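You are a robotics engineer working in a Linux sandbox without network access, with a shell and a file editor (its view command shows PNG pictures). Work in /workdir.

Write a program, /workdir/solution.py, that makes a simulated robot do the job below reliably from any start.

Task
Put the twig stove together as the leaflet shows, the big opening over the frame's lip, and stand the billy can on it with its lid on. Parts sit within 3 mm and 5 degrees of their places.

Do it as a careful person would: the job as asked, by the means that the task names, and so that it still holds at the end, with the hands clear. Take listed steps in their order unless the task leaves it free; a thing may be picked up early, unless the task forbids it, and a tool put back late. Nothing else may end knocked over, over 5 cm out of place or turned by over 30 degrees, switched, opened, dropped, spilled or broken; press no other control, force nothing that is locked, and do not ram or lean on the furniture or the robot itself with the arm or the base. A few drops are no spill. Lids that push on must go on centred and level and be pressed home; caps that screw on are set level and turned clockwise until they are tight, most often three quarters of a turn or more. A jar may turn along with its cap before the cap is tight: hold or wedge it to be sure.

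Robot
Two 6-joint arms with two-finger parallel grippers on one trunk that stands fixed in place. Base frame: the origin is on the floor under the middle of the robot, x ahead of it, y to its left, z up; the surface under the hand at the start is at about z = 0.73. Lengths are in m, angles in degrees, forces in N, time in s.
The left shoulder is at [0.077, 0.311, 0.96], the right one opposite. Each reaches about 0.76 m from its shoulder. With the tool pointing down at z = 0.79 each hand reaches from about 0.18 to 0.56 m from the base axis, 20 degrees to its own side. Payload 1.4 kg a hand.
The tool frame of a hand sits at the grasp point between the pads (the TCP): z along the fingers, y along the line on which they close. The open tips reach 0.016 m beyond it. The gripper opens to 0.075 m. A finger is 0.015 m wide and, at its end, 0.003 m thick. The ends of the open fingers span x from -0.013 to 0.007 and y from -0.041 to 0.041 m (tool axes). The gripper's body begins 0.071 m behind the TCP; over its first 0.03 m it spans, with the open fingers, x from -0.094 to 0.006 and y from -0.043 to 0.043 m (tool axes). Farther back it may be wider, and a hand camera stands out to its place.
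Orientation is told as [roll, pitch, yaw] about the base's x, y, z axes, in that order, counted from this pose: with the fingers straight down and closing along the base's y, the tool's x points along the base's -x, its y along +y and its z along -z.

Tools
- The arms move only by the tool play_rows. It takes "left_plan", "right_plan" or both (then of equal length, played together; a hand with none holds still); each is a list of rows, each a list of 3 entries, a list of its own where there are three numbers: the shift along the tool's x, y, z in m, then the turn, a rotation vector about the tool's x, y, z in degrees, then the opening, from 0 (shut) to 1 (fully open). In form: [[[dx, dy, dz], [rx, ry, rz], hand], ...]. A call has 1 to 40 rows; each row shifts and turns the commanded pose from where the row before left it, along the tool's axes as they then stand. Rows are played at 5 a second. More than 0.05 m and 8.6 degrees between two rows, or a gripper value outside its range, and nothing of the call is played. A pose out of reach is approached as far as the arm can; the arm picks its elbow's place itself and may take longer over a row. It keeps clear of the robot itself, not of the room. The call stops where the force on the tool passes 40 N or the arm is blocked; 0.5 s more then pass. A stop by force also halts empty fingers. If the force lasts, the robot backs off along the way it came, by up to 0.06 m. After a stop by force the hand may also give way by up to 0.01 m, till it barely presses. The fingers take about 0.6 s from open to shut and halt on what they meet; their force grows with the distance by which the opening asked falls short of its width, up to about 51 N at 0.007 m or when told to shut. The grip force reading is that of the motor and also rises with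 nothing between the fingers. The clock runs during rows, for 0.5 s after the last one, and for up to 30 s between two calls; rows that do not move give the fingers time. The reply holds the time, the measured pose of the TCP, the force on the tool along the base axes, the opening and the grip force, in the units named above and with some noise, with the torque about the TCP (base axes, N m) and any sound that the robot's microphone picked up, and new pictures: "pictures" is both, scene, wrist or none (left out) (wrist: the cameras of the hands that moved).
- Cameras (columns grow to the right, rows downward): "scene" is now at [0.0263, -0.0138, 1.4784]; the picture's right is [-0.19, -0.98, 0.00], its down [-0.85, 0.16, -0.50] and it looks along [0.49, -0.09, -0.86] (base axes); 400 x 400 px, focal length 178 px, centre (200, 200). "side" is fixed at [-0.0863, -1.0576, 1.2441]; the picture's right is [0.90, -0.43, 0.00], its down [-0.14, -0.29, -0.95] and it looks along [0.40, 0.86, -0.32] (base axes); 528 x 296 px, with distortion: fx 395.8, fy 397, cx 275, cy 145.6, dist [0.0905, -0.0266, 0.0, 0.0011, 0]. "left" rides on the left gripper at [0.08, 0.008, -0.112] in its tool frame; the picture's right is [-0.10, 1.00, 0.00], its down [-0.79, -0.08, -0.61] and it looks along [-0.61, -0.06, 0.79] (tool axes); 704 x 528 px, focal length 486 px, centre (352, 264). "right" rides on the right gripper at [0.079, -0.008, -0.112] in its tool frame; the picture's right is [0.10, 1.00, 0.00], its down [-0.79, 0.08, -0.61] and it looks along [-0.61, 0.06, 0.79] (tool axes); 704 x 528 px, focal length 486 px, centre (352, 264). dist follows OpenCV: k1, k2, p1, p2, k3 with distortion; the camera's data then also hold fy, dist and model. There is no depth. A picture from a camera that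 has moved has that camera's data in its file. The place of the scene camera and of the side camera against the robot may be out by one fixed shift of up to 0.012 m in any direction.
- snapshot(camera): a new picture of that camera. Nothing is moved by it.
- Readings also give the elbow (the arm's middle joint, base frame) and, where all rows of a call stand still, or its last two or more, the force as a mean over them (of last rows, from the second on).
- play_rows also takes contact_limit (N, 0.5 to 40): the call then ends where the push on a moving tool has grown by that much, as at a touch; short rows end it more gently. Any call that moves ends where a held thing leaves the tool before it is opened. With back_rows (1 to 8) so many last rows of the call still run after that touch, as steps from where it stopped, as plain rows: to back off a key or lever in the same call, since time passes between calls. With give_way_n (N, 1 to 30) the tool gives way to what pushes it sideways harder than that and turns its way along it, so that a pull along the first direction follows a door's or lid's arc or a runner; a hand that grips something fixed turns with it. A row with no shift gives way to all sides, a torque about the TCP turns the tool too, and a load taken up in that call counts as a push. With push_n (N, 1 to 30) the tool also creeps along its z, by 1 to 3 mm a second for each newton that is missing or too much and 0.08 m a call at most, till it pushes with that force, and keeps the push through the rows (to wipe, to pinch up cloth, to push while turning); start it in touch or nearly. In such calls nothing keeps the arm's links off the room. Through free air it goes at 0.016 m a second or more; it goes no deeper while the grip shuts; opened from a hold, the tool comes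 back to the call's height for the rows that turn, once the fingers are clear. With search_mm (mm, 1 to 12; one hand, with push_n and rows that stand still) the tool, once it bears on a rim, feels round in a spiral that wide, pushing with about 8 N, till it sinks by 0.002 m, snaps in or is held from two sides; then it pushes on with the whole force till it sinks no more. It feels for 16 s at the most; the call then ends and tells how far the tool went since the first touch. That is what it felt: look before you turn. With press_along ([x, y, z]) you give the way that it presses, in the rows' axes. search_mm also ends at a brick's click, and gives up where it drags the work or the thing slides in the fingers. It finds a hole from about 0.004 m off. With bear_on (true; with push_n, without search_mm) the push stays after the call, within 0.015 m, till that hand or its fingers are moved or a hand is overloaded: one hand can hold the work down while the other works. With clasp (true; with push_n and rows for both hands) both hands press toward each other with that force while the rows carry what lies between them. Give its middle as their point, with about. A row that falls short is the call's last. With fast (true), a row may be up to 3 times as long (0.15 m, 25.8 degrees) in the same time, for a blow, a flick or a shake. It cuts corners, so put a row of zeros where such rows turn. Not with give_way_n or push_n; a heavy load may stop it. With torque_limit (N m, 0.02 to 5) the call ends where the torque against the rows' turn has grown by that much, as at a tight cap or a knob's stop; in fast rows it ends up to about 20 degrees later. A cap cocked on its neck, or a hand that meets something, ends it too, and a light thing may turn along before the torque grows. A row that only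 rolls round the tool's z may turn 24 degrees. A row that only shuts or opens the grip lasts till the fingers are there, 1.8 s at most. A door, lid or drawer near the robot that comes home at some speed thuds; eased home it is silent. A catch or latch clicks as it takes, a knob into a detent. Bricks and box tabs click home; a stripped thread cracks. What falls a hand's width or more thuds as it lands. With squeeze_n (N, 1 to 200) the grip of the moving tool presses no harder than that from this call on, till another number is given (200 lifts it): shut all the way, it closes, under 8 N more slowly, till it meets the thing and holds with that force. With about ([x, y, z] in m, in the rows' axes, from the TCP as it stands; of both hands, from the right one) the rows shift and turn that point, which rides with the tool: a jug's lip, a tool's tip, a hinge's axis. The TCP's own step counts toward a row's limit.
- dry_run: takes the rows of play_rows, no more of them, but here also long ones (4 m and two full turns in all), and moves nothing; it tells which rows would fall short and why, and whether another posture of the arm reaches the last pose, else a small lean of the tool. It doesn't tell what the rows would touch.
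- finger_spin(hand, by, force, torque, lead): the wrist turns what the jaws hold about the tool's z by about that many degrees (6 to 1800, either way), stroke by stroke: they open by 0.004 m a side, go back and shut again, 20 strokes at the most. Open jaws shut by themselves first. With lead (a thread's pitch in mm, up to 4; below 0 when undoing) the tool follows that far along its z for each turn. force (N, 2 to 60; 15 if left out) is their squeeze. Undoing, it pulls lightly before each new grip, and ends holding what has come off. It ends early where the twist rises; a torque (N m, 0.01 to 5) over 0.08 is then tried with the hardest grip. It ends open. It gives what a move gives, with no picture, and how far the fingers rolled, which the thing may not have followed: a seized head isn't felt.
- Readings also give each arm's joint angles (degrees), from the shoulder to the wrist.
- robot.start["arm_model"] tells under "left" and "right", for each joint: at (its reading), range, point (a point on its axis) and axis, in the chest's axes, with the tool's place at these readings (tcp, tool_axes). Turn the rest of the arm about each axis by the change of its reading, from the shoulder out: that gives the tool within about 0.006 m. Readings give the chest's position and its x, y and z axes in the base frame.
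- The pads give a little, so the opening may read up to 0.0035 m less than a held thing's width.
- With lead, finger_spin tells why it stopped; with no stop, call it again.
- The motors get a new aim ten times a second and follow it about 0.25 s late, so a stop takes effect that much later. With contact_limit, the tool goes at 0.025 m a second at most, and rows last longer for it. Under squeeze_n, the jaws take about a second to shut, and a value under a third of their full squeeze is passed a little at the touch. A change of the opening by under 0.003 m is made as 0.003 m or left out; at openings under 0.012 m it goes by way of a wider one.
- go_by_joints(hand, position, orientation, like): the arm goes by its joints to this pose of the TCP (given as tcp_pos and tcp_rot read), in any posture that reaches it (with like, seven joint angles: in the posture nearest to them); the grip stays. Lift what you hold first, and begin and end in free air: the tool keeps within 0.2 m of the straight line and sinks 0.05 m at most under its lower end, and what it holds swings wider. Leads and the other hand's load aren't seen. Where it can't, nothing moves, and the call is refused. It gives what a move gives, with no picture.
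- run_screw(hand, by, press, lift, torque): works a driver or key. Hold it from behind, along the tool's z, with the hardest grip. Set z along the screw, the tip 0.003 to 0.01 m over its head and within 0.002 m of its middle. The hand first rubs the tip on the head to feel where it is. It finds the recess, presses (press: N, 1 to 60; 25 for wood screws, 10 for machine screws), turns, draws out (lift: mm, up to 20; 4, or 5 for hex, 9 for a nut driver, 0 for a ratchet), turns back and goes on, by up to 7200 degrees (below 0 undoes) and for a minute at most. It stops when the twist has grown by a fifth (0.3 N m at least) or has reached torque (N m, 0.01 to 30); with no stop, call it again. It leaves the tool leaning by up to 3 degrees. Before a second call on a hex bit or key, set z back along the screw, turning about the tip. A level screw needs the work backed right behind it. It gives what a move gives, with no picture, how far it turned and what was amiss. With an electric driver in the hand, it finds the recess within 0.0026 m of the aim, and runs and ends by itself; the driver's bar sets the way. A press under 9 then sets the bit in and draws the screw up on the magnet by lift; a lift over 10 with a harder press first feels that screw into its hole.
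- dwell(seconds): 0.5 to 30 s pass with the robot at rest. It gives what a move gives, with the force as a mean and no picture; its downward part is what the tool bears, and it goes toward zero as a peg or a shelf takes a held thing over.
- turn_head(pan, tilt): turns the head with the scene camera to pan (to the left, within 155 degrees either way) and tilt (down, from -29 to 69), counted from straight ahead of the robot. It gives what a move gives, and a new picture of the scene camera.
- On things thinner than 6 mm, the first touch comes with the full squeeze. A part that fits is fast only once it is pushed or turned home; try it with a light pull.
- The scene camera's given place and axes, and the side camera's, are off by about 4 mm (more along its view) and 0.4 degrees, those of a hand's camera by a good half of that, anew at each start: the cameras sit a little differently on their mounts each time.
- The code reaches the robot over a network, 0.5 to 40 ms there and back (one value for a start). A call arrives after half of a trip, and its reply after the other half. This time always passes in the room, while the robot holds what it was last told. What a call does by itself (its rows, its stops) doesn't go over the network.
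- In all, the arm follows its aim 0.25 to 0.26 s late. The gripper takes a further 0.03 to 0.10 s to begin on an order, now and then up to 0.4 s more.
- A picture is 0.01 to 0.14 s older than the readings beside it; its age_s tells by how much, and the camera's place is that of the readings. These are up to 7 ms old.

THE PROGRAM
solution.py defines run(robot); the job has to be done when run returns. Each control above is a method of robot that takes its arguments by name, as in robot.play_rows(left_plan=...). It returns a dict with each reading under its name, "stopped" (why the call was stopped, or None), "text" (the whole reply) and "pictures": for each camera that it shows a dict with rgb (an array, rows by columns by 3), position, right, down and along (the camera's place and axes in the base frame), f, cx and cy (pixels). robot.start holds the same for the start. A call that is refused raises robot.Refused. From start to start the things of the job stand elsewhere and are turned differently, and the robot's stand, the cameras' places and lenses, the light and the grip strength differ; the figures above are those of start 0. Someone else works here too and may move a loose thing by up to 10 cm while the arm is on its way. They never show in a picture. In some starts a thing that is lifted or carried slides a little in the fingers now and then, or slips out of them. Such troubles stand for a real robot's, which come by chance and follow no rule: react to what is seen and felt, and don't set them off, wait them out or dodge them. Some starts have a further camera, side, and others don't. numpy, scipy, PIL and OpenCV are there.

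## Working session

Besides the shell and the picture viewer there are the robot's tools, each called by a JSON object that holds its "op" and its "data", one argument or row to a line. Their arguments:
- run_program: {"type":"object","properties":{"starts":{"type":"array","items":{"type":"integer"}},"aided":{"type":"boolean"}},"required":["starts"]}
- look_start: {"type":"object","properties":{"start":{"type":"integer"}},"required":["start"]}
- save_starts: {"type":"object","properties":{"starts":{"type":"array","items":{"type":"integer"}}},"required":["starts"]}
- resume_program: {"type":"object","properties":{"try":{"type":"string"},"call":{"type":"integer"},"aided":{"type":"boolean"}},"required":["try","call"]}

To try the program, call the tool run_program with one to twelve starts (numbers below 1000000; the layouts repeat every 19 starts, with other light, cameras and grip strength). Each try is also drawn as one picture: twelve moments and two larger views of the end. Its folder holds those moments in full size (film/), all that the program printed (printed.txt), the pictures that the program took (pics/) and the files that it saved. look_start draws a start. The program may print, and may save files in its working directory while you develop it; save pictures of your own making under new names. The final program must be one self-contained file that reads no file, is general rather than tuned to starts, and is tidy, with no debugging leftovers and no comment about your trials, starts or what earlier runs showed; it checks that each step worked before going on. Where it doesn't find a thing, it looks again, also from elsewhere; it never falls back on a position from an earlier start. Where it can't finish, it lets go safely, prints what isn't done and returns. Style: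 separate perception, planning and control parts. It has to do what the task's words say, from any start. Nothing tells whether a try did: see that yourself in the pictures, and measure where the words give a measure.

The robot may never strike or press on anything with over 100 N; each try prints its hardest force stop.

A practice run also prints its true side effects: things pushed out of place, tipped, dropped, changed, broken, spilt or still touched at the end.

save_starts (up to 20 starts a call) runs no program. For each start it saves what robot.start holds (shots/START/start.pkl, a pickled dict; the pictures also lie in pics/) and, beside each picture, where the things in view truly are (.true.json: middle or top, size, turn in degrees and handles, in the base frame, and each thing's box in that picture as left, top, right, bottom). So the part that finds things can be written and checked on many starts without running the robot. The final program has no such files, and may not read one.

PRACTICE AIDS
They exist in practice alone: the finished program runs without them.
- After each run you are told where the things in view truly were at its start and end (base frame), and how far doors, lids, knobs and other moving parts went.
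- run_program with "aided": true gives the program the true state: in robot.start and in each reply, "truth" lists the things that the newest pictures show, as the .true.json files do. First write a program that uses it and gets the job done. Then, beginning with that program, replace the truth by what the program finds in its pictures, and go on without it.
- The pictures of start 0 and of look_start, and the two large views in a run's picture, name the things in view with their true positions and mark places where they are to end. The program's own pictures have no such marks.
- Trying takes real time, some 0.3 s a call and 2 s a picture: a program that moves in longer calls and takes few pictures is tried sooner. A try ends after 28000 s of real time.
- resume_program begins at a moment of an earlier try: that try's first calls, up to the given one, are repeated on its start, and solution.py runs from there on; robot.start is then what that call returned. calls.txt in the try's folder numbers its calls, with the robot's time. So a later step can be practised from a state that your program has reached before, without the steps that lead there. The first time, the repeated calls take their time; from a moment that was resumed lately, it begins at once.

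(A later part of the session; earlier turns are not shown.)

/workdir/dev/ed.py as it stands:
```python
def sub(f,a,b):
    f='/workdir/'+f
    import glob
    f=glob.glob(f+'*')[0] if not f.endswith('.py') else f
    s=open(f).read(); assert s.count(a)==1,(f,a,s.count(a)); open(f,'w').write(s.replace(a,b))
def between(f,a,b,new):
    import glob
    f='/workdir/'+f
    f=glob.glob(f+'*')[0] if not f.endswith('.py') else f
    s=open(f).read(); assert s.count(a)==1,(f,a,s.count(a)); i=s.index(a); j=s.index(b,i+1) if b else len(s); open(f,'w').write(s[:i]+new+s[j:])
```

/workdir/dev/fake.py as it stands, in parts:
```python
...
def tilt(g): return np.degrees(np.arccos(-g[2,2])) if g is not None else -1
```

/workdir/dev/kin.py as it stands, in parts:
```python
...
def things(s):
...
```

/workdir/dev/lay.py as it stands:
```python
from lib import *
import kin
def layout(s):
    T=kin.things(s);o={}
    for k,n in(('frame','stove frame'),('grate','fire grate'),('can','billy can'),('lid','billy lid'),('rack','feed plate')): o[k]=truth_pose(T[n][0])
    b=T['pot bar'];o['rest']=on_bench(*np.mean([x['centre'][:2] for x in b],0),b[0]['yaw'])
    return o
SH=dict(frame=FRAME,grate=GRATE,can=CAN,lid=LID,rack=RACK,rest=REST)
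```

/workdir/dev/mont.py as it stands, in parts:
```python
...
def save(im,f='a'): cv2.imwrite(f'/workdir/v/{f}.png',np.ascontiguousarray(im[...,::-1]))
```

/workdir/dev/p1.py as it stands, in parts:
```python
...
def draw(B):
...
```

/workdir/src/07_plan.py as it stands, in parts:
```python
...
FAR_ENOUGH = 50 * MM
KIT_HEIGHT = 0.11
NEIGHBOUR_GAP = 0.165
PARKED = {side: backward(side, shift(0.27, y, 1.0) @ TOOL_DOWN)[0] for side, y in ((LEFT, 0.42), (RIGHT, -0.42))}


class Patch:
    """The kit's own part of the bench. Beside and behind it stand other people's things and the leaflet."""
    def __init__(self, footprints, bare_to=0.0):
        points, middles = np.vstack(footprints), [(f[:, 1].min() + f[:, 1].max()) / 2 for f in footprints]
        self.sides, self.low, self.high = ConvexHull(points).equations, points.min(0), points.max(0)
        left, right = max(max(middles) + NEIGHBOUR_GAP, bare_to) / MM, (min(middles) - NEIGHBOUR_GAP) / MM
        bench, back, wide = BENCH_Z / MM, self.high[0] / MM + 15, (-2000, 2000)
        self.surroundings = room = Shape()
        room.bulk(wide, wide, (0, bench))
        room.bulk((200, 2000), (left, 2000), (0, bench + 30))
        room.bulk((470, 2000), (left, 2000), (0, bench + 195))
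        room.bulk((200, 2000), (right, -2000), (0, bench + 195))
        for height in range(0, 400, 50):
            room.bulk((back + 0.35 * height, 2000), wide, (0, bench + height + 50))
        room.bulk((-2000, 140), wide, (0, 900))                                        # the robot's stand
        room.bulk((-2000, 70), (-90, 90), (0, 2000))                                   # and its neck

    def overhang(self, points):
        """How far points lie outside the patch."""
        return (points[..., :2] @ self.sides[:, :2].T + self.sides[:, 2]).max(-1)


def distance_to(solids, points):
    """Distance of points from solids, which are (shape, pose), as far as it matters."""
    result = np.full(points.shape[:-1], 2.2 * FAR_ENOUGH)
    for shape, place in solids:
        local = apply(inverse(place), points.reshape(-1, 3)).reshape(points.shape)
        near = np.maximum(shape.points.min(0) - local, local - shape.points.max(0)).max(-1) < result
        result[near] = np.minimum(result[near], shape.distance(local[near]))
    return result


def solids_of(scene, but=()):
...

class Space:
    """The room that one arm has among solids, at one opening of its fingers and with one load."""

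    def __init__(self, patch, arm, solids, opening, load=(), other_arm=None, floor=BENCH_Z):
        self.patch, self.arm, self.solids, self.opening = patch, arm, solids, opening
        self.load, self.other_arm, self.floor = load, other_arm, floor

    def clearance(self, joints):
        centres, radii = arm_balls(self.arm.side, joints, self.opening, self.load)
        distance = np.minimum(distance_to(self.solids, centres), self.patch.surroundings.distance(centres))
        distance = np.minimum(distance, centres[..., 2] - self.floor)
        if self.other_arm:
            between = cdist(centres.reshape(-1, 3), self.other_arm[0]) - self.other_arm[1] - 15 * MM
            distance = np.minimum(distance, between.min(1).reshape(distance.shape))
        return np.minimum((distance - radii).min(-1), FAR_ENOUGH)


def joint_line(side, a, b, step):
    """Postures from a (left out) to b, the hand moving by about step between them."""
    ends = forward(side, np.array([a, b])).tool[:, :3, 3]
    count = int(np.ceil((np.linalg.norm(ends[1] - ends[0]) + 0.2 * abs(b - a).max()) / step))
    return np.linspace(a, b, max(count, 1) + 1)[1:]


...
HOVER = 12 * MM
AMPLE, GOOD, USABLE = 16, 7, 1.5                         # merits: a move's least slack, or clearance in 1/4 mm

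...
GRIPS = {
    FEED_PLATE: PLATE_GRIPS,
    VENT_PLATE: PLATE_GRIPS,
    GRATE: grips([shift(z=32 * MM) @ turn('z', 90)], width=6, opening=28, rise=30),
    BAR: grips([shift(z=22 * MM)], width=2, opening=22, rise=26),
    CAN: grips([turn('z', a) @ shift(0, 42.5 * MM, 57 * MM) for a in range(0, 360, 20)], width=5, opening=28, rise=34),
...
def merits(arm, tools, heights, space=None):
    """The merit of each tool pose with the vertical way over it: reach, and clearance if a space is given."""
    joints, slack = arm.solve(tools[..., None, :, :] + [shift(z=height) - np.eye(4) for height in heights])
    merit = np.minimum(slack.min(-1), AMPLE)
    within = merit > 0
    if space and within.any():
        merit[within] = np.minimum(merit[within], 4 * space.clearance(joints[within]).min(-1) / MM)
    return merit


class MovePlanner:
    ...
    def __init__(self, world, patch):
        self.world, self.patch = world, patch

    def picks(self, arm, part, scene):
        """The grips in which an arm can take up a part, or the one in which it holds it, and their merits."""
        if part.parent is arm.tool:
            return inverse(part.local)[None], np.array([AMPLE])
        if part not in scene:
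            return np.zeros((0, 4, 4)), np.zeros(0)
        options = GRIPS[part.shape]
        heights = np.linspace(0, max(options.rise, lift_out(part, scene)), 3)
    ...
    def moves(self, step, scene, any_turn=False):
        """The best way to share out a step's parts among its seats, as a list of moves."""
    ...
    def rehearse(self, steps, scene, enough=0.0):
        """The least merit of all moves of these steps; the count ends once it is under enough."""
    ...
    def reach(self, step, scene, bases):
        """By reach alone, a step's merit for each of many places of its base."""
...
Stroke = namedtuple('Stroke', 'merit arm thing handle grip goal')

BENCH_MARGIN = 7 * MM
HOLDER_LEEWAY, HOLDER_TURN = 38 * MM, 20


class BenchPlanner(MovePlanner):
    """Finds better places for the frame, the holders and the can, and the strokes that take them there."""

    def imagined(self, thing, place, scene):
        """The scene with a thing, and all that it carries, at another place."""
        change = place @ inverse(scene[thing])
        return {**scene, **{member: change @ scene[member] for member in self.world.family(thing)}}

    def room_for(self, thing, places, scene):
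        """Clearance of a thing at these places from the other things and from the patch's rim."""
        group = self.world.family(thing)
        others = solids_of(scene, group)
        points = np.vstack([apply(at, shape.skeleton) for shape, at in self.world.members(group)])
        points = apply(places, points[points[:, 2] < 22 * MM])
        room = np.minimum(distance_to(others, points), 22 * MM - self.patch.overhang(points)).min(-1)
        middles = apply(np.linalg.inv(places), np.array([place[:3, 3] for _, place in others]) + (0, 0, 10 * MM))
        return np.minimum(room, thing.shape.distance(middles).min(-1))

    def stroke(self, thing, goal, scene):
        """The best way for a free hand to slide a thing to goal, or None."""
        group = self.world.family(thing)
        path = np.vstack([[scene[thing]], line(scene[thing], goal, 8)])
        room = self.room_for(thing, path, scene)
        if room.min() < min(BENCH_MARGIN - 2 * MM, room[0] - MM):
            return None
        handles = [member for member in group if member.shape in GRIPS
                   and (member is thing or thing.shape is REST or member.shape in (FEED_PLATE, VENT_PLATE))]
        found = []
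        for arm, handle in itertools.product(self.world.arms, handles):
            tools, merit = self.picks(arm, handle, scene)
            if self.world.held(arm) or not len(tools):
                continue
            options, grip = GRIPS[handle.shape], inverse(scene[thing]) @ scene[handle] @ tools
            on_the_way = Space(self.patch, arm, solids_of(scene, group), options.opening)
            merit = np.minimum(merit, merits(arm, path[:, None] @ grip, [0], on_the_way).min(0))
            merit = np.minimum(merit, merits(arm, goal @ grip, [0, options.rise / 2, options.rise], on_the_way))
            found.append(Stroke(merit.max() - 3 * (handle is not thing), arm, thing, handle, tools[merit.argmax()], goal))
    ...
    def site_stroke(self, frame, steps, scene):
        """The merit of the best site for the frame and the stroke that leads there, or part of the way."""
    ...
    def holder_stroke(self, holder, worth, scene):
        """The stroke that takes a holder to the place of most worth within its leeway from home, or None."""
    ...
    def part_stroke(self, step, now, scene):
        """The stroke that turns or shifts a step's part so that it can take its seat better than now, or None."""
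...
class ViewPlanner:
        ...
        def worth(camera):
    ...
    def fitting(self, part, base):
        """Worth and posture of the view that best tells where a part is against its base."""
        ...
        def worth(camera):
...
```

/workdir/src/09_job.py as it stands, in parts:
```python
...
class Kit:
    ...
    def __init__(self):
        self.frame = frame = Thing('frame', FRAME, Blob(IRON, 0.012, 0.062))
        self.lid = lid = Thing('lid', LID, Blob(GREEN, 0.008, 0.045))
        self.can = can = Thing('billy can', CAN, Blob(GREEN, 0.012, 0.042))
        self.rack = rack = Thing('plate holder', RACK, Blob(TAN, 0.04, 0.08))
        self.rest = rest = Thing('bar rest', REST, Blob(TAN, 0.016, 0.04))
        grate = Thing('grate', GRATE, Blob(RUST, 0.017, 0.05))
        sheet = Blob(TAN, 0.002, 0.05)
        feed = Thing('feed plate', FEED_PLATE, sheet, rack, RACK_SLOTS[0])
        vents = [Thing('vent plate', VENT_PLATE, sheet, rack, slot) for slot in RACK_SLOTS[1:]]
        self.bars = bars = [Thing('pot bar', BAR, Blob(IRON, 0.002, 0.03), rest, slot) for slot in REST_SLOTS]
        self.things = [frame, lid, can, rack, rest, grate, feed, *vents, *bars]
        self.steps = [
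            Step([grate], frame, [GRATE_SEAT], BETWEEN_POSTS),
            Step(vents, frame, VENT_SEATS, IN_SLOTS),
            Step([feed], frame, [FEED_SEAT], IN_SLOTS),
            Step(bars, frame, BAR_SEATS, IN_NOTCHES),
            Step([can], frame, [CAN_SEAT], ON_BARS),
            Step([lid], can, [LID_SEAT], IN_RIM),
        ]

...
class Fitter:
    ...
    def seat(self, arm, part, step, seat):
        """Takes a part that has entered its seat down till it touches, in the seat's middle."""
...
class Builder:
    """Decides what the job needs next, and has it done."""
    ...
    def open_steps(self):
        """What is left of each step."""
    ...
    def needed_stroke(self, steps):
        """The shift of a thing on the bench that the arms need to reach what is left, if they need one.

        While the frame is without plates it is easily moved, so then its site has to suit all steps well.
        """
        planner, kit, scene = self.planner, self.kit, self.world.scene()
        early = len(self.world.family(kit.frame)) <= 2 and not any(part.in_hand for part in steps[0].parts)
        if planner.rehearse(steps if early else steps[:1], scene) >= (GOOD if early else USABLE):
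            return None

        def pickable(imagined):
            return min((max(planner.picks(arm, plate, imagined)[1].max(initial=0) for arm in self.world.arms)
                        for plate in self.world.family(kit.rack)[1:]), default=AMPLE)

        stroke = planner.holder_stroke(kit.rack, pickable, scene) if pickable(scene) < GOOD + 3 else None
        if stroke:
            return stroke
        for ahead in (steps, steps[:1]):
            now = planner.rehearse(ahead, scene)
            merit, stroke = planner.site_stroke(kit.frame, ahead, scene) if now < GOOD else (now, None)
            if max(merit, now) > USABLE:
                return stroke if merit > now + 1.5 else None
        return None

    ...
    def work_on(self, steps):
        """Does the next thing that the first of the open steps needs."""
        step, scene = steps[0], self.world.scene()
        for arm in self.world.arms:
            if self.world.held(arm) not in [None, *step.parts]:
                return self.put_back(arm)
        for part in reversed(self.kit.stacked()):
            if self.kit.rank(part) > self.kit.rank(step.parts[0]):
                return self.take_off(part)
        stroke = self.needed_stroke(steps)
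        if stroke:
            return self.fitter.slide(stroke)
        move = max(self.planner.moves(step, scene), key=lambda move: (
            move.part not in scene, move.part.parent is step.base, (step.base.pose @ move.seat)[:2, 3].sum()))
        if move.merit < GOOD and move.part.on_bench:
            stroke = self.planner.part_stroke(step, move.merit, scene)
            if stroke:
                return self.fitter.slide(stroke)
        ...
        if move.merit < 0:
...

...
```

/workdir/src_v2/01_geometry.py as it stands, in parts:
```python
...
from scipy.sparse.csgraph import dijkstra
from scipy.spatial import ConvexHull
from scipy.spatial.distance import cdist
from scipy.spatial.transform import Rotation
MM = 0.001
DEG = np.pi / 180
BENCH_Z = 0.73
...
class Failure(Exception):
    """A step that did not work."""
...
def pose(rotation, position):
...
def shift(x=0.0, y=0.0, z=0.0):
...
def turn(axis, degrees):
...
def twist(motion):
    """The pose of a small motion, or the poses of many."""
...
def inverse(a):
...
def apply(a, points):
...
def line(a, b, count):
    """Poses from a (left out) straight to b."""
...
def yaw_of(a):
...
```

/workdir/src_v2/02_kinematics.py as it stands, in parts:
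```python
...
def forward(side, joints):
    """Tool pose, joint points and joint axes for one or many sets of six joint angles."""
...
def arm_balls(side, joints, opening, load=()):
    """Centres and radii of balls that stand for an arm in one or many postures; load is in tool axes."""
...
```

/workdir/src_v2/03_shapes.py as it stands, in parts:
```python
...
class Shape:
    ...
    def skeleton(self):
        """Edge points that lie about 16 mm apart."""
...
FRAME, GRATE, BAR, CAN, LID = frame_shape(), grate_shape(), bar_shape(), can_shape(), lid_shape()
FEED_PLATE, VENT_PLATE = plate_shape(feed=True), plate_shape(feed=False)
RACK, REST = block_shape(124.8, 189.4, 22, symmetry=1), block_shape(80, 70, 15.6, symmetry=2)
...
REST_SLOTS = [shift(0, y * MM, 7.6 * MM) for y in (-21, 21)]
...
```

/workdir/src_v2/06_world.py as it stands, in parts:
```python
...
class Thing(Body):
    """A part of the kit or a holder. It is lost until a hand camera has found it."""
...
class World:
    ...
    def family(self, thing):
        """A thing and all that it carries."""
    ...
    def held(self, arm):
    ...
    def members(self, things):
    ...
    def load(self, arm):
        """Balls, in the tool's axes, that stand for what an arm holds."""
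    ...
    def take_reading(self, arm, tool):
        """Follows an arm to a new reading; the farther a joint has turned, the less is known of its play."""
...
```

View /workdir/v/a.png

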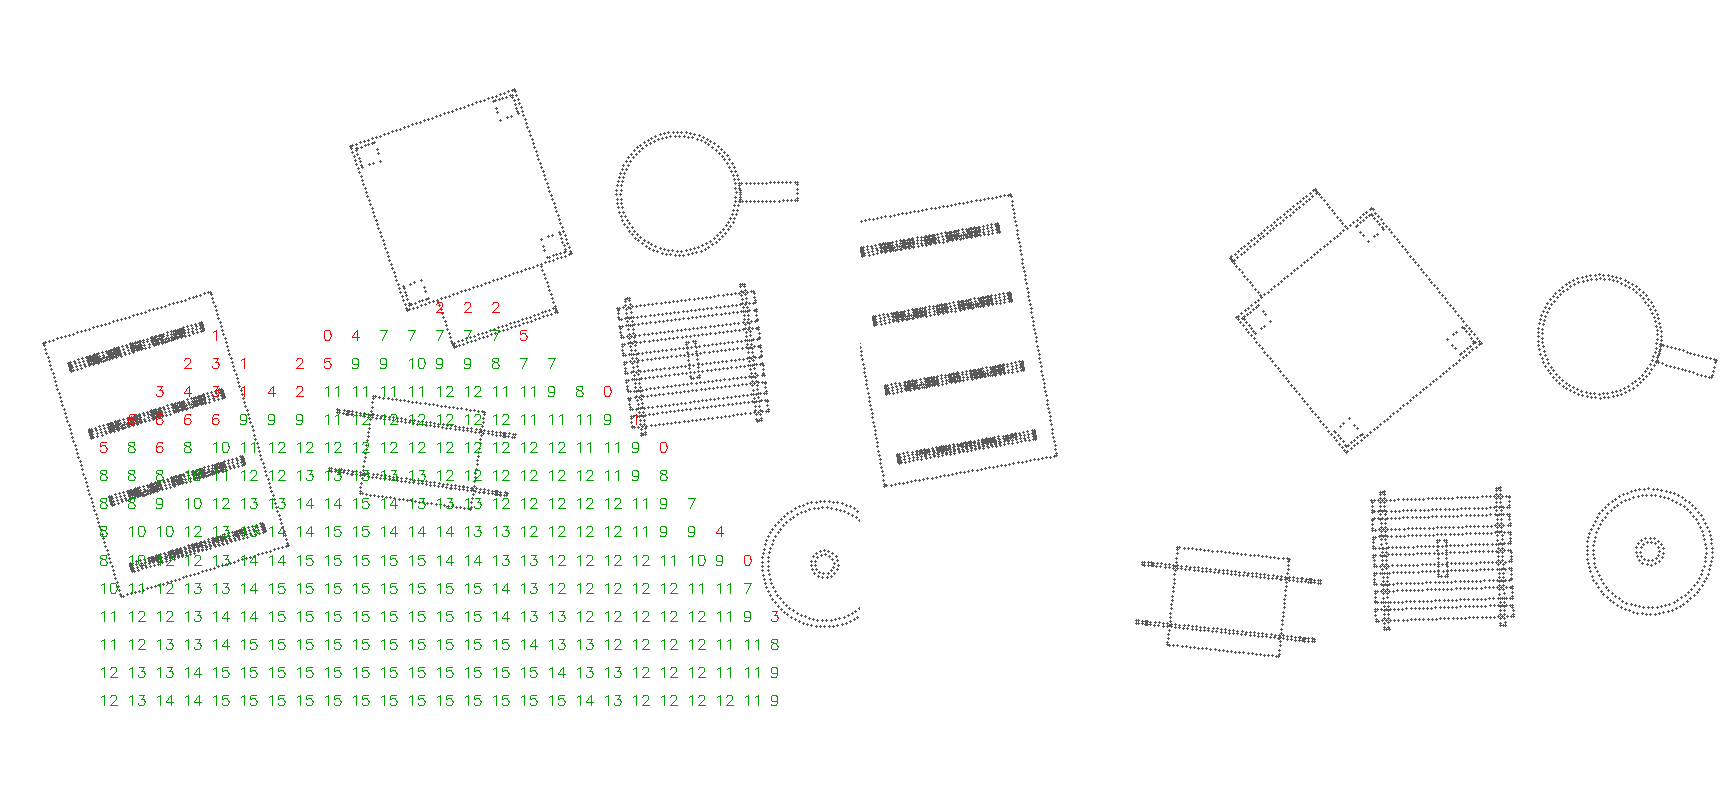

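```bash
cd /workdir; rm -rf src_v3; cp -r src src_v3; cd dev; cat > /tmp/e1.py <<'E'
from ed import *
sub('src/01','from scipy.spatial import ConvexHull\n','from scipy.spatial import ConvexHull, KDTree\n')
# patch map
sub('src/07','''NEIGHBOUR_GAP = 0.165
''','''NEIGHBOUR_GAP = 0.165
MAP_CELL, MAP_CORNER, MAP_SIZE = 2 * MM, np.array([0.1, -0.6]), np.array([400, 600])
''')
sub('src/07','''        self.sides, self.low, self.high = ConvexHull(points).equations, points.min(0), points.max(0)
''','''        sides, cells = ConvexHull(points).equations, MAP_CORNER + MAP_CELL * np.indices(MAP_SIZE).transpose(1, 2, 0)
        self.rim = 22 * MM - (cells @ sides[:, :2].T + sides[:, 2]).max(-1)
''')
sub('src/07','self.high[0] / MM + 15','points[:, 0].max() / MM + 15')
between('src/07','    def overhang(self, points):','def distance_to','''    def room(self, solids, points):
        """How far points are, seen from above, from solids and from the patch's rim; below 0 beyond them."""
        def cells(places):
            return np.clip((places[..., :2] - MAP_CORNER) / MAP_CELL + 0.5, 0, MAP_SIZE - 1).astype(np.int32)

        free = np.ones(MAP_SIZE, np.uint8)
        for shape, place in solids:
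            cv2.fillConvexPoly(free, cv2.convexHull(cells(apply(place, shape.points))[:, ::-1].copy()), 0)
        outside, inside = (cv2.distanceTransform(part, cv2.DIST_L2, 5) for part in (free, 1 - free))
        return np.minimum((outside - inside) * MAP_CELL, self.rim)[tuple(np.moveaxis(cells(points), -1, 0))]


''')
between('src/07','BENCH_MARGIN = 7 * MM','# =====','''BENCH_MARGIN = 7 * MM
HOLDER_LEEWAY, HOLDER_TURN = 38 * MM, 20
WAY_COST, STROKE_COST = 20, 1.5                      # in merit: of each metre of sliding, and of each stroke


def spots(places):
    """Coordinates of places on the bench in which distances tell how far a thing's rim has to slide."""
    return np.concatenate([places[..., :2, 3], 0.07 * places[..., :2, 0]], -1)


def keeps_clear(room, way):
    """Whether there is room enough after so long a way; near its start (the first) it may be as tight as there."""
    return room > np.minimum(BENCH_MARGIN, room[0] - 3 * MM + 0.3 * way)


class BenchPlanner(MovePlanner):
    """Finds better places for things on the bench, and the strokes that take them there."""

    def imagined(self, thing, place, scene):
        """The scene with a thing, and all that it carries, at another place."""
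        change = place @ inverse(scene[thing])
        return {**scene, **{member: change @ scene[member] for member in self.world.family(thing)}}

    def room_for(self, thing, places, scene):
        """Clearance of a thing at these places from the other things and from the patch's rim."""
        group = self.world.family(thing)
        points = np.vstack([apply(at, shape.skeleton) for shape, at in self.world.members(group)] + [np.zeros(3)])
        points = points[np.unique(np.round(points[:, :2] / (5 * MM)), axis=0, return_index=True)[1]]
        return self.patch.room(solids_of(scene, group), apply(places, points)).min(-1)

    def places_around(self, thing, centre, reach, spacing, turns, scene):
        """Free places for a thing on a grid around centre."""
        offsets = np.arange(-(reach // spacing), reach // spacing + 1) * spacing
        x, y, yaw = (axis.ravel() for axis in np.meshgrid(offsets, offsets, turns))
        x, y, yaw = np.array([x + centre[0, 3], y + centre[1, 3], yaw + yaw_of(centre)])[:, np.hypot(x, y) <= reach]
        places = twist(np.column_stack([x, y, 0 * x + BENCH_Z, 0 * x, 0 * x, yaw * DEG]))
        return places[self.room_for(thing, places, scene) > BENCH_MARGIN]

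    def stroke(self, thing, goal, scene):
        """The best way for a free hand to slide a thing straight to goal, or None."""
        group = self.world.family(thing)
        path = np.vstack([[scene[thing]], line(scene[thing], goal, 10)])
        way = np.linalg.norm(spots(path) - spots(path[0]), axis=1)
        if not keeps_clear(self.room_for(thing, path, scene) + 2 * MM, way).all():
            return None
        handles = [member for member in group if member.shape in GRIPS
                   and (member is thing or thing.shape is REST or member.shape in (FEED_PLATE, VENT_PLATE))]
        found = []
        for arm, handle in itertools.product(self.world.arms, handles):
            tools, merit = self.picks(arm, handle, scene)
            if self.world.held(arm) or not len(tools):
                continue
            options, grip = GRIPS[handle.shape], inverse(scene[thing]) @ scene[handle] @ tools
            on_the_way = Space(self.patch, arm, solids_of(scene, group), options.opening)
            merit = np.minimum(merit, merits(arm, path[:, None] @ grip, [0], on_the_way).min(0))
            merit = np.minimum(merit, merits(arm, goal @ grip, [0, options.rise / 2, options.rise], on_the_way))
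            found.append(Stroke(merit.max() - 3 * (handle is not thing), arm, thing, handle, tools[merit.argmax()], goal))
        return max((stroke for stroke in found if stroke.merit > USABLE), key=lambda s: s.merit, default=None)

    def better_place(self, thing, worth, scene, turns=(0,)):
        """The stroke that does most for the worth of a scene by shifting a thing, or None. Holders stay near home."""
        if thing.shape in GRIPS:
            places = self.places_around(thing, scene[thing], 0.2, 40 * MM, turns, scene)
        else:
            places = self.places_around(thing, thing.home, HOLDER_LEEWAY, HOLDER_LEEWAY / 3.01,
                                        np.linspace(-HOLDER_TURN, HOLDER_TURN, 5), scene)
        costs = STROKE_COST + WAY_COST * np.linalg.norm(spots(places) - spots(scene[thing]), axis=1)
        now = worth(scene)
        best, chosen = now if now > USABLE else -np.inf, None
        for k in np.argsort(costs)[:300]:
            if PLENTY - costs[k] <= best:
                break
            value = min(worth(self.imagined(thing, places[k], scene)), PLENTY)
            stroke = self.stroke(thing, places[k], scene) if value > max(best + costs[k], USABLE) else None
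            if stroke:
                best, chosen = value - costs[k], stroke
        return chosen

    def free_place(self, arm, part, scene):
        """The free place on the bench, nearest to its home, where an arm can put the part that it holds."""
        places = self.places_around(part, part.home, 0.15, 15 * MM, np.arange(-180, 180, 30), scene)
        options = GRIPS[part.shape]
        space = Space(self.patch, arm, solids_of(scene), options.opening)
        merit = merits(arm, places @ inverse(part.local), [0, options.rise], space)
        if not (merit > 0).any():
            raise Failure(f'there is no room to put the {part.name} down')
        costs = 2 * WAY_COST * np.linalg.norm(spots(places) - spots(part.home), axis=1)
        return places[np.argmax(np.where(merit > 0, merit - costs, -np.inf))]


class SitePlanner:
    """Finds the frame a site at which the arms reach the seats of some steps, and a way to slide it there."""

    def __init__(self, planner, frame, steps, scene):
        self.planner, self.frame, self.steps = planner, frame, steps
        sites = planner.places_around(frame, scene[frame], 0.3, 14 * MM, np.arange(-180, 180, 12), {})
        self.places = np.vstack([[scene[frame]], sites])
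        tree = KDTree(spots(self.places))
        self.links = tree.sparse_distance_matrix(tree, 21 * MM, output_type='coo_matrix').tocsr()
        self.apart = np.linalg.norm(tree.data - tree.data[0], axis=1)
        self.reach = np.full(len(self.places), float(AMPLE))
        for step in steps:
            if step.base is frame and step.parts[0].shape is not CAN:
                usable = self.reach > USABLE
                self.reach[usable] = np.minimum(self.reach[usable], planner.reach(step, scene, self.places[usable]))

    def _ways(self, scene):
        """For each site the cost of the way there, and the site before it on that way."""
        free = keeps_clear(self.planner.room_for(self.frame, self.places, scene), self.apart)
        lengths, before = dijkstra(self.links.multiply(np.where(free, 1, 1000)), indices=0, limit=1,
                                   return_predecessors=True)
        return np.where(self.reach > USABLE, WAY_COST * lengths, np.inf), before

    def _strokes(self, site, before, scene):
        """The strokes, three at most, that take the frame along the way to a site; none if there are no such."""
        way, strokes = [], []
        while site > 0:
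            way, site = way + [site], before[site]
        while way and len(strokes) < 3:
            tries = ((k, self.planner.stroke(self.frame, self.places[way[k]], scene)) for k in range(0, len(way), 2))
            left, stroke = next((pair for pair in tries if pair[1]), (0, None))
            if not stroke:
                return []
            way, strokes = way[:left], strokes + [stroke]
            scene = self.planner.imagined(self.frame, stroke.goal, scene)
        return [] if way else strokes

    def promise(self, scene):
        """By reach alone, the merit of the best site that the things of a scene leave open, less part of its cost."""
        return (self.reach - self._ways(scene)[0] / 3).max()

    def best(self, scene):
        """The merit of the best site in a scene, and the first stroke towards it."""
        costs, before = self._ways(scene)
        score, merit, first = -100, -100, None
        for k in np.argsort(costs - self.reach)[:80]:
            if self.reach[k] - costs[k] < score + 0.5:
                break
            needed = max(USABLE, score + costs[k])
            exact = self.planner.rehearse(self.steps, self.planner.imagined(self.frame, self.places[k], scene), needed)
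            strokes = self._strokes(k, before, scene) if exact > needed else []
            if strokes and exact - STROKE_COST * (len(strokes) - 1) > needed:
                score, merit, first = exact - costs[k] - STROKE_COST * (len(strokes) - 1), exact, strokes[0]
        return merit, first

    def plan(self, scene, movable):
        """The same, but if no good site is open, the first stroke may take another thing out of the way."""
        merit, first = self.best(scene)
        for thing in movable:
            stroke = self.planner.better_place(thing, self.promise, scene) if merit < GOOD else None
            if stroke:
                cleared = self.best(self.planner.imagined(thing, stroke.goal, scene))[0]
                if cleared > max(merit + STROKE_COST, USABLE):
                    merit, first = cleared, stroke
        return merit, first


''')
sub('src/07','AMPLE, GOOD, USABLE = 16, 7, 1.5                         # merits','AMPLE, PLENTY, GOOD, USABLE = 16, 12, 7, 1.5         # merits')
sub('src/09','''        stroke = planner.holder_stroke(kit.rack, pickable, scene) if pickable(scene) < GOOD + 3 else None
''','''        stroke = planner.better_place(kit.rack, pickable, scene)
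''')
sub('src/09','''            merit, stroke = planner.site_stroke(kit.frame, ahead, scene) if now < GOOD else (now, None)
            if max(merit, now) > USABLE:
                return stroke if merit > now + 1.5 else None
''','''            if now >= GOOD:
                return None
            merit, stroke = SitePlanner(planner, kit.frame, ahead, scene).plan(scene, movable)
            if max(merit, now) > USABLE:
                return stroke if merit > now + STROKE_COST else None
''')
sub('src/09','''        for ahead in (steps, steps[:1]):
''','''        movable = [thing for thing in (kit.rest, kit.lid, kit.can, kit.grate) if thing.on_bench]
        for ahead in (steps, steps[:1]):
''')
sub('src/09',"        grate = Thing('grate'","        self.grate = grate = Thing('grate'")
sub('src/09','''            stroke = self.planner.part_stroke(step, move.merit, scene)
''','''            stroke = self.planner.better_place(move.part, lambda imagined: self.planner.moves(step, imagined)[0].merit,
                                               scene, np.arange(-150, 151, 30) if move.part.shape.symmetry else [0])
''')
E
python3 /tmp/e1.py; cat > dry.py <<'E'
"""dry.py SEED LAYOUT... : the builder's decisions with a teleporting fitter; SEED>0 moves one thing by 5-10 cm at a random time; LAYOUT>=19: mixed layout"""
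from fake import *
class R: start=pickle.load(open('/workdir/shots/0/start.pkl','rb'))
class Tele:
    def __init__(s,B): s.W=B.world;s.o=[];s.B=B
    def pick(s,arm,part,grip): part.parent,part.local=arm.tool,inverse(grip);s.o.append(f'{part.name[0]}{arm.side[0].upper()}{tilt(grip):.0f}')
    def place(s,arm,part,step,seat):
        m=merits(arm,(step.base.pose@seat@inverse(part.local))[None],[0,step.fitting.depth+HOVER])[0];s.o[-1]+='/%.0f'%m;part.parent,part.local=step.base,seat
    def set_down(s,arm,part,place): part.parent,part.local=None,place;s.o.append('down')
    def slide(s,k): s.o.append('[%s %s d%.0f r%.0f%s]'%(k.thing.name,k.arm.side[0],np.linalg.norm((k.goal-k.thing.pose)[:2,3])/MM,yaw_of(inverse(k.thing.pose)@k.goal),''));k.thing.local=k.goal@shift(*rng.normal(size=2)*2.5*MM)@turn('z',rng.normal()*2)
ALL=[layout(k) for k in range(19)]
def mixed(s):
    r=np.random.default_rng(s);mid=lambda o:np.mean([p[:3,3] for p in o.values()],0)*(1,1,0)
    while True:
        c=mid(ALL[r.integers(19)]);o={}
        for k in ALL[0]:
            l=ALL[r.integers(19)];o[k]=shift(*(c-mid(l)))@l[k]@turn('z',r.normal()*5)
        P={k:apply(p,np.vstack([sh.skeleton@at[:3,:3].T+at[:3,3] for sh,at in ([(SH[k],I4)]+[(BAR,q) for q in REST_SLOTS]*(k=='rest'))]))[:,:2] for k,p in o.items()}
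        if all(cdist(P[a],P[b]).min()>.025 and np.linalg.norm((o[a]-o[b])[:2,3])>.1 for a,b in itertools.combinations(o,2)) and max(p[0,3] for p in o.values())<.67 and o['rack'][0,3]<.57: return o
def setup(s):
    o=ALL[s] if s<19 else mixed(s);B=Builder(R);K=B.kit
    for k,t in dict(frame=K.frame,can=K.can,lid=K.lid,rack=K.rack,rest=K.rest,grate=K.grate).items(): t.local=t.home=o[k];t.lost=False
    for a in B.world.arms: B.world.take_reading(a,forward(a.side,PARKED[a.side]).tool)
    B.pilot.patch=Patch([apply(t.pose,t.shape.skeleton)[:,:2] for t in K.things[:6]],min(t['centre'][1] for t in kin.things(s)['flower head'])-.04 if s<19 else 0)
    B.planner=BenchPlanner(B.world,B.pilot.patch);B.fitter=Tele(B);return B
def disturb(B):
    K=B.kit;t=[K.frame,K.can,K.lid,K.grate,K.frame][rng.integers(5)]
    for _ in range(200*t.on_bench):
        a=rng.uniform(0,7);p=shift(*rng.uniform(.05,.1)*np.array([np.cos(a),np.sin(a)]))@t.pose
        if B.planner.room_for(t,p[None],B.world.scene())[0]>8*MM: B.fitter.o.append(f'<{t.name} to {p[:2,3].round(2)}>');t.local=p;break
if __name__=='__main__':
  seed=int(sys.argv[1])
  for s in map(int,sys.argv[2:]):
    rng=np.random.default_rng(seed*100+s);t0=time.time();B=setup(s);F=B.fitter;when=rng.integers(3) if seed else -1
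    try:
        for n in range(40):
            if n==when: disturb(B)
            if not B.open_steps(): F.o.append('DONE');break
            B.work_on(B.open_steps())
    except Failure as f: F.o.append('FAIL '+str(f))
    print(s,*F.o,'%.0fs'%(time.time()-t0),flush=True)
E
export OMP_NUM_THREADS=1; (python3 dry.py 0 15 1 3 5 7 9 11 13 17 > /tmp/d1.txt 2>&1 & python3 dry.py 0 16 0 2 4 6 8 10 12 14 18 > /tmp/d2.txt 2>&1; wait); cat /tmp/d1.txt /tmp/d2.txt
```

```text
Traceback (most recent call last):
  File "/workdir/dev/dry.py", line 34, in <module>
    rng=np.random.default_rng(seed*100+s);t0=time.time();B=setup(s);F=B.fitter;when=rng.integers(3) if seed else -1
                                                           ~~~~~^^^
  File "/workdir/dev/dry.py", line 22, in setup
    for k,t in dict(frame=K.frame,can=K.can,lid=K.lid,rack=K.rack,rest=K.rest,grate=K.grate).items(): t.local=t.home=o[k];t.lost=False
                                                                                    ^^^^^^^
AttributeError: 'Kit' object has no attribute 'grate'. Did you mean: 'frame'?
Traceback (most recent call last):
  File "/workdir/dev/dry.py", line 34, in <module>
    rng=np.random.default_rng(seed*100+s);t0=time.time();B=setup(s);F=B.fitter;when=rng.integers(3) if seed else -1
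                                                           ~~~~~^^^
  File "/workdir/dev/dry.py", line 22, in setup
    for k,t in dict(frame=K.frame,can=K.can,lid=K.lid,rack=K.rack,rest=K.rest,grate=K.grate).items(): t.local=t.home=o[k];t.lost=False
                                                                                    ^^^^^^^
AttributeError: 'Kit' object has no attribute 'grate'. Did you mean: 'frame'?Traceback (most recent call last):
  File "/tmp/e1.py", line 1, in <module>
    from ed import *
ModuleNotFoundError: No module named 'ed'
```

```bash
cd /workdir/dev; PYTHONPATH=. python3 /tmp/e1.py && export OMP_NUM_THREADS=1 && (python3 dry.py 0 15 1 3 5 7 9 11 13 17 > /tmp/d1.txt 2>&1 & python3 dry.py 0 16 0 2 4 6 8 10 12 14 18 > /tmp/d2.txt 2>&1; wait); cat /tmp/d1.txt /tmp/d2.txt
```

```text
15 [frame r d44 r12] gR36/8 [frame r d70 r60] [frame l d28 r24] vL56/7 vL43/15 vL36/13 fR50/16 pL43/16 pR50/16 [billy can r d126 r60] bL43/16 lL50/16 DONE 103s
1 [frame r d84 r36] gR28/16 vL36/13 vR36/16 vR28/16 fR28/16 pL36/16 pL36/16 [billy can r d40 r-30] bR43/16 lR36/16 DONE 19s
3 [frame l d14 r12] gL20/16 vL43/16 vL20/16 vL36/16 fL20/16 pL36/16 pL20/16 [billy can r d40 r-90] bL43/16 lL50/16 DONE 26s
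5 [plate holder l d18 r10] [frame r d90 r-24] gL28/16 vL20/16 vL43/15 vL43/16 fL43/16 pL36/16 pR43/16 [billy can r d0 r-60] bR43/16 lR36/16 DONE 17s
7 [frame l d89 r-24] gR20/15 vL36/16 vL36/16 vL10/16 fL10/16 pL10/16 pR36/16 bR20/16 lR28/16 DONE 11s
9 gL28/15 vL56/16 vL56/16 vL56/9 fL28/16 pL43/13 pL28/16 bR36/16 lR36/16 DONE 5s
11 [frame r d14 r-12] gR20/16 vL28/16 vR56/13 vR50/16 fR28/16 pR36/16 pR20/16 bR28/16 lR28/16 DONE 19s
13 gR28/16 vL36/14 vR56/16 vR56/9 fR36/16 pR43/16 pR20/16 bR28/16 lR36/16 DONE 5s
17 [frame r d44 r-12] gR20/16 vR36/16 vL28/16 vL36/16 fL20/16 pL20/16 pR10/16 bR20/16 lR28/16 DONE 13s
16 [plate holder l d13 r10] [frame l d44 r-48] [bar rest l d28 r10] [frame l d89 r-84] gR36/16 [frame l d58 r-12] [frame l d14 r72] vL50/16 vL43/12 vL36/16 fL20/16 pL28/16 pR43/16 bR50/16 lR50/16 DONE 73s
0 [frame l d75 r-12] gR20/16 vL43/16 vL20/16 vL43/16 fL20/16 pL36/16 pL20/16 bR28/16 lR28/16 DONE 15s
2 [plate holder l d28 r10] [frame l d102 r0] gL28/16 vL43/16 vL43/16 vL43/16 fL20/16 pL36/16 pL20/16 [billy can r d40 r30] bR43/16 lL43/16 DONE 18s
4 [plate holder l d28 r10] gL10/16 vL10/16 vL28/16 vL28/16 fL43/16 pL20/16 pL20/15 bR43/16 lL28/16 DONE 8s
6 [plate holder l d13 r0] [frame r d28 r-24] gR28/16 vL36/16 vR50/16 vL43/16 fL43/13 pR36/16 pR20/16 bR28/16 lR36/16 DONE 14s
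8 gL20/16 vL56/12 vL20/16 vL20/16 fL20/16 pL28/15 pL10/16 [billy can r d0 r60] bR43/16 lL36/16 DONE 9s
10 [frame r d0 r12] gL36/10 vL56/16 vR43/16 vL43/16 fR36/16 pR36/16 pR36/16 bR43/16 lR43/16 DONE 19s
12 [frame r d107 r-12] gL20/16 vL36/16 vL20/16 vL36/16 fL20/16 pL28/16 pL20/16 bR20/16 lR28/16 DONE 10s
14 [plate holder l d13 r10] [frame r d50 r12] gR28/16 vL36/15 vL36/16 vL43/13 fL20/16 pL28/16 pL20/16 bR28/16 lR36/16 DONE 12s
18 [frame l d70 r24] gL20/16 vL20/16 vL8/6 vL28/16 fL56/13 pL50/16 pL20/16 bR36/16 lR36/16 DONE 45s
```

```bash
cd /workdir/dev; cat > dv.py <<'E'
"""dv.py SEED LAYOUT: verbose dry run with pictures"""
import dry,sys
from dry import *
from p1 import px,draw
seed,s=map(int,sys.argv[1:3]);dry.rng=rng=np.random.default_rng(seed*100+s);B=setup(s);F=B.fitter;when=rng.integers(3) if seed else -1;ims=[]
_b=SitePlanner.best
def b(self,scene):
    t=time.time();r=_b(self,scene);c=self._ways(scene)[0];print('  best',len(self.steps),'steps merit %.1f'%r[0],'n',len(self.places),np.isfinite(c).sum(),'top reach-cost %.1f'%(self.reach-c).max(),'%.0fs'%(time.time()-t));return r
SitePlanner.best=b
try:
  for n in range(40):
    if n==when: disturb(B)
    st=B.open_steps()
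    if not st: break
    k=len(F.o)
    if not any(p.in_hand for p in B.kit.things) and len(B.world.family(B.kit.frame))<=2 or len(sys.argv)>3:
        sc=B.world.scene();print('now',[round(float(B.planner.rehearse(st[:j+1],sc,-200)),1) for j in range(len(st))]);im=draw(B)
        im[...,1]-=(B.pilot.patch.room([],np.dstack([.8-np.indices(im.shape[:2])[0]/1400,.45-np.indices(im.shape[:2])[1]/1400]))<0).astype(np.uint8)*40;ims.append(cv2.resize(im,None,fx=.4,fy=.4,interpolation=cv2.INTER_AREA))
    B.work_on(st);print(*F.o[k:]) if F.o[k:] else 0
except Failure as f: print(f)
ims=(ims+[ims[0]*0+255]*2)[:(len(ims)+2)//3*3];mont.save(np.vstack([np.hstack(ims[k:k+3]) for k in range(0,len(ims),3)]))
E
export OMP_NUM_THREADS=1; python3 dv.py 0 16
```

```text
now [-21.7, -76.9, -76.9, -76.9, -76.9, -76.9]
[plate holder l d13 r10]
now [-21.7, -76.0, -76.0, -76.0, -76.0, -76.0]
  best 6 steps merit -100.0 n 10139 4 top reach-cost 1.4 0s
  best 1 steps merit 13.4 n 10139 476 top reach-cost 10.3 4s
[frame l d44 r-48]
now [-85.6, -85.6, -85.6, -85.6, -85.6, -85.6]
  best 6 steps merit -100.0 n 10188 4 top reach-cost 2.1 0s
  best 6 steps merit 2.8 n 10188 20 top reach-cost 4.4 1s
[bar rest l d28 r10]
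now [-85.6, -85.6, -85.6, -85.6, -85.6, -85.6]
  best 6 steps merit -100.0 n 10188 7 top reach-cost 6.7 0s
  best 1 steps merit 13.4 n 10188 534 top reach-cost 10.3 0s
[frame l d89 r-84]
now [13.4, -53.6, -53.6, -53.6, -53.6, -53.6]
  best 6 steps merit -100.0 n 10135 6 top reach-cost 2.2 0s
gR36
now [-53.6, -53.6, -53.6, -53.6, -53.6]
  best 5 steps merit 6.3 n 10135 8 top reach-cost 2.2 1s
[frame l d58 r-12]
now [-7.7, -7.7, -28.9, -28.9, -28.9]
  best 5 steps merit 11.0 n 10174 154 top reach-cost 9.7 4s
[frame l d14 r72]
now [11.0, 11.0, 11.0, 11.0, 11.0]
vL50
vL43
vL36
fL20
pL28
pR43
bR50
lR50
```

View /workdir/v/a.png

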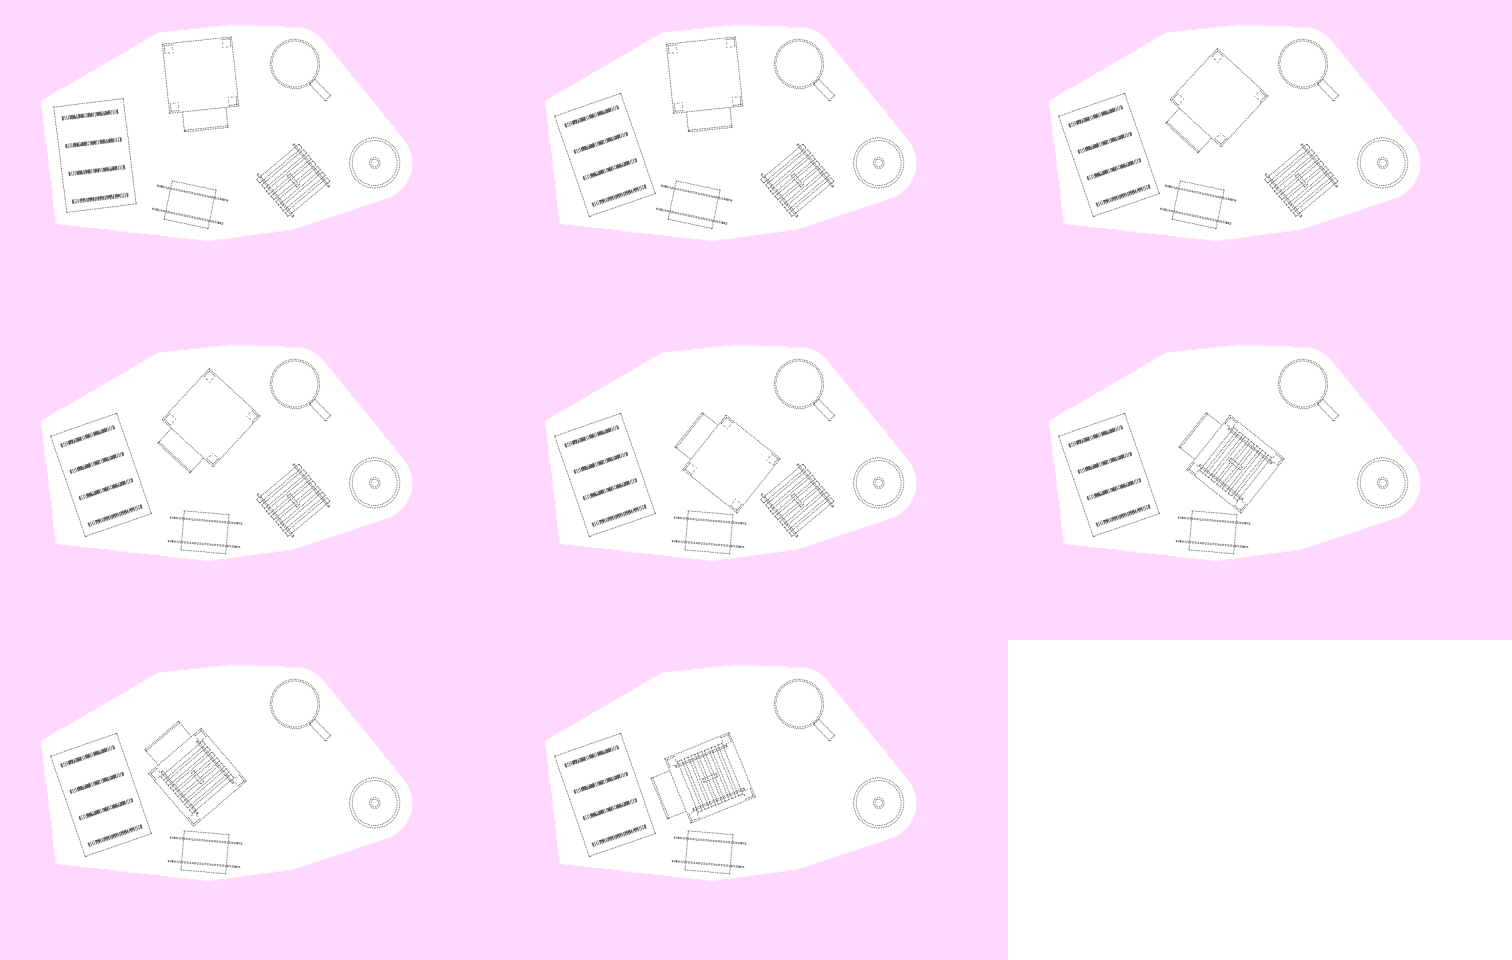

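```bash
cd /workdir/dev; cat > /tmp/e2.py <<'E'
from ed import *
between('src/07','class Space:','def joint_line','''class Space:
    """The room that one arm has among solids, at one opening of its fingers and with one load.

    The hand is meant to work near the close solids, so its distance from those counts fourfold.
    """

    def __init__(self, patch, arm, solids, opening, close=(), load=(), other_arm=None, floor=BENCH_Z):
        self.patch, self.arm, self.solids, self.opening = patch, arm, solids, opening
        self.close, self.load, self.other_arm, self.floor = close, load, other_arm, floor

    def clearance(self, joints):
        centres, radii = arm_balls(self.arm.side, joints, self.opening, self.load)
        distance = np.minimum(distance_to(self.solids, centres), self.patch.surroundings.distance(centres))
        distance = np.minimum(distance, centres[..., 2] - self.floor)
        if self.other_arm:
            between = cdist(centres.reshape(-1, 3), self.other_arm[0]) - self.other_arm[1] - 15 * MM
            distance = np.minimum(distance, between.min(1).reshape(distance.shape))
        distance = np.minimum(distance - radii, 4 * (distance_to(self.close, centres) - radii))
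        return np.minimum(distance.min(-1), FAR_ENOUGH)


''')
sub('src/07','or clearance in 1/4 mm','or clearance in mm')
sub('src/07','4 * space.clearance(joints[within]).min(-1) / MM','space.clearance(joints[within]).min(-1) / MM')
sub('src/07','''        self.world, self.patch = world, patch

    def picks(''','''        self.world, self.patch = world, patch

    def workspace(self, arm, part, scene, at, more=()):
        """The room for a hand that handles a part at a thing, with more solids about that thing."""
        group = self.world.family(at.root)
        close = [(thing.shape, scene[thing]) for thing in group if thing in scene]
        return Space(self.patch, arm, solids_of(scene, group), GRIPS[part.shape].opening, close + list(more))

    def picks(''')
sub('src/07','''        space = Space(self.patch, arm, solids_of(scene), options.opening)
        merit = merits(arm, scene[part] @ options.tools, heights, space)
''','''        merit = merits(arm, scene[part] @ options.tools, heights, self.workspace(arm, part, scene, part))
''')
E
grep -n "Space(" ../src/0[789]*
```

```text
../src/07_plan.py:192:        space = Space(self.patch, arm, solids_of(scene), options.opening)
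../src/07_plan.py:219:        space = Space(self.patch, arm, solids_of(scene, [part]) + beside, GRIPS[part.shape].opening)
../src/07_plan.py:312:            on_the_way = Space(self.patch, arm, solids_of(scene, group), options.opening)
../src/07_plan.py:341:        space = Space(self.patch, arm, solids_of(scene), options.opening)
../src/07_plan.py:425:    return Space(patch, arm, solids_of(world.scene()), arm.opening if opening is None else opening, world.load(arm),
```

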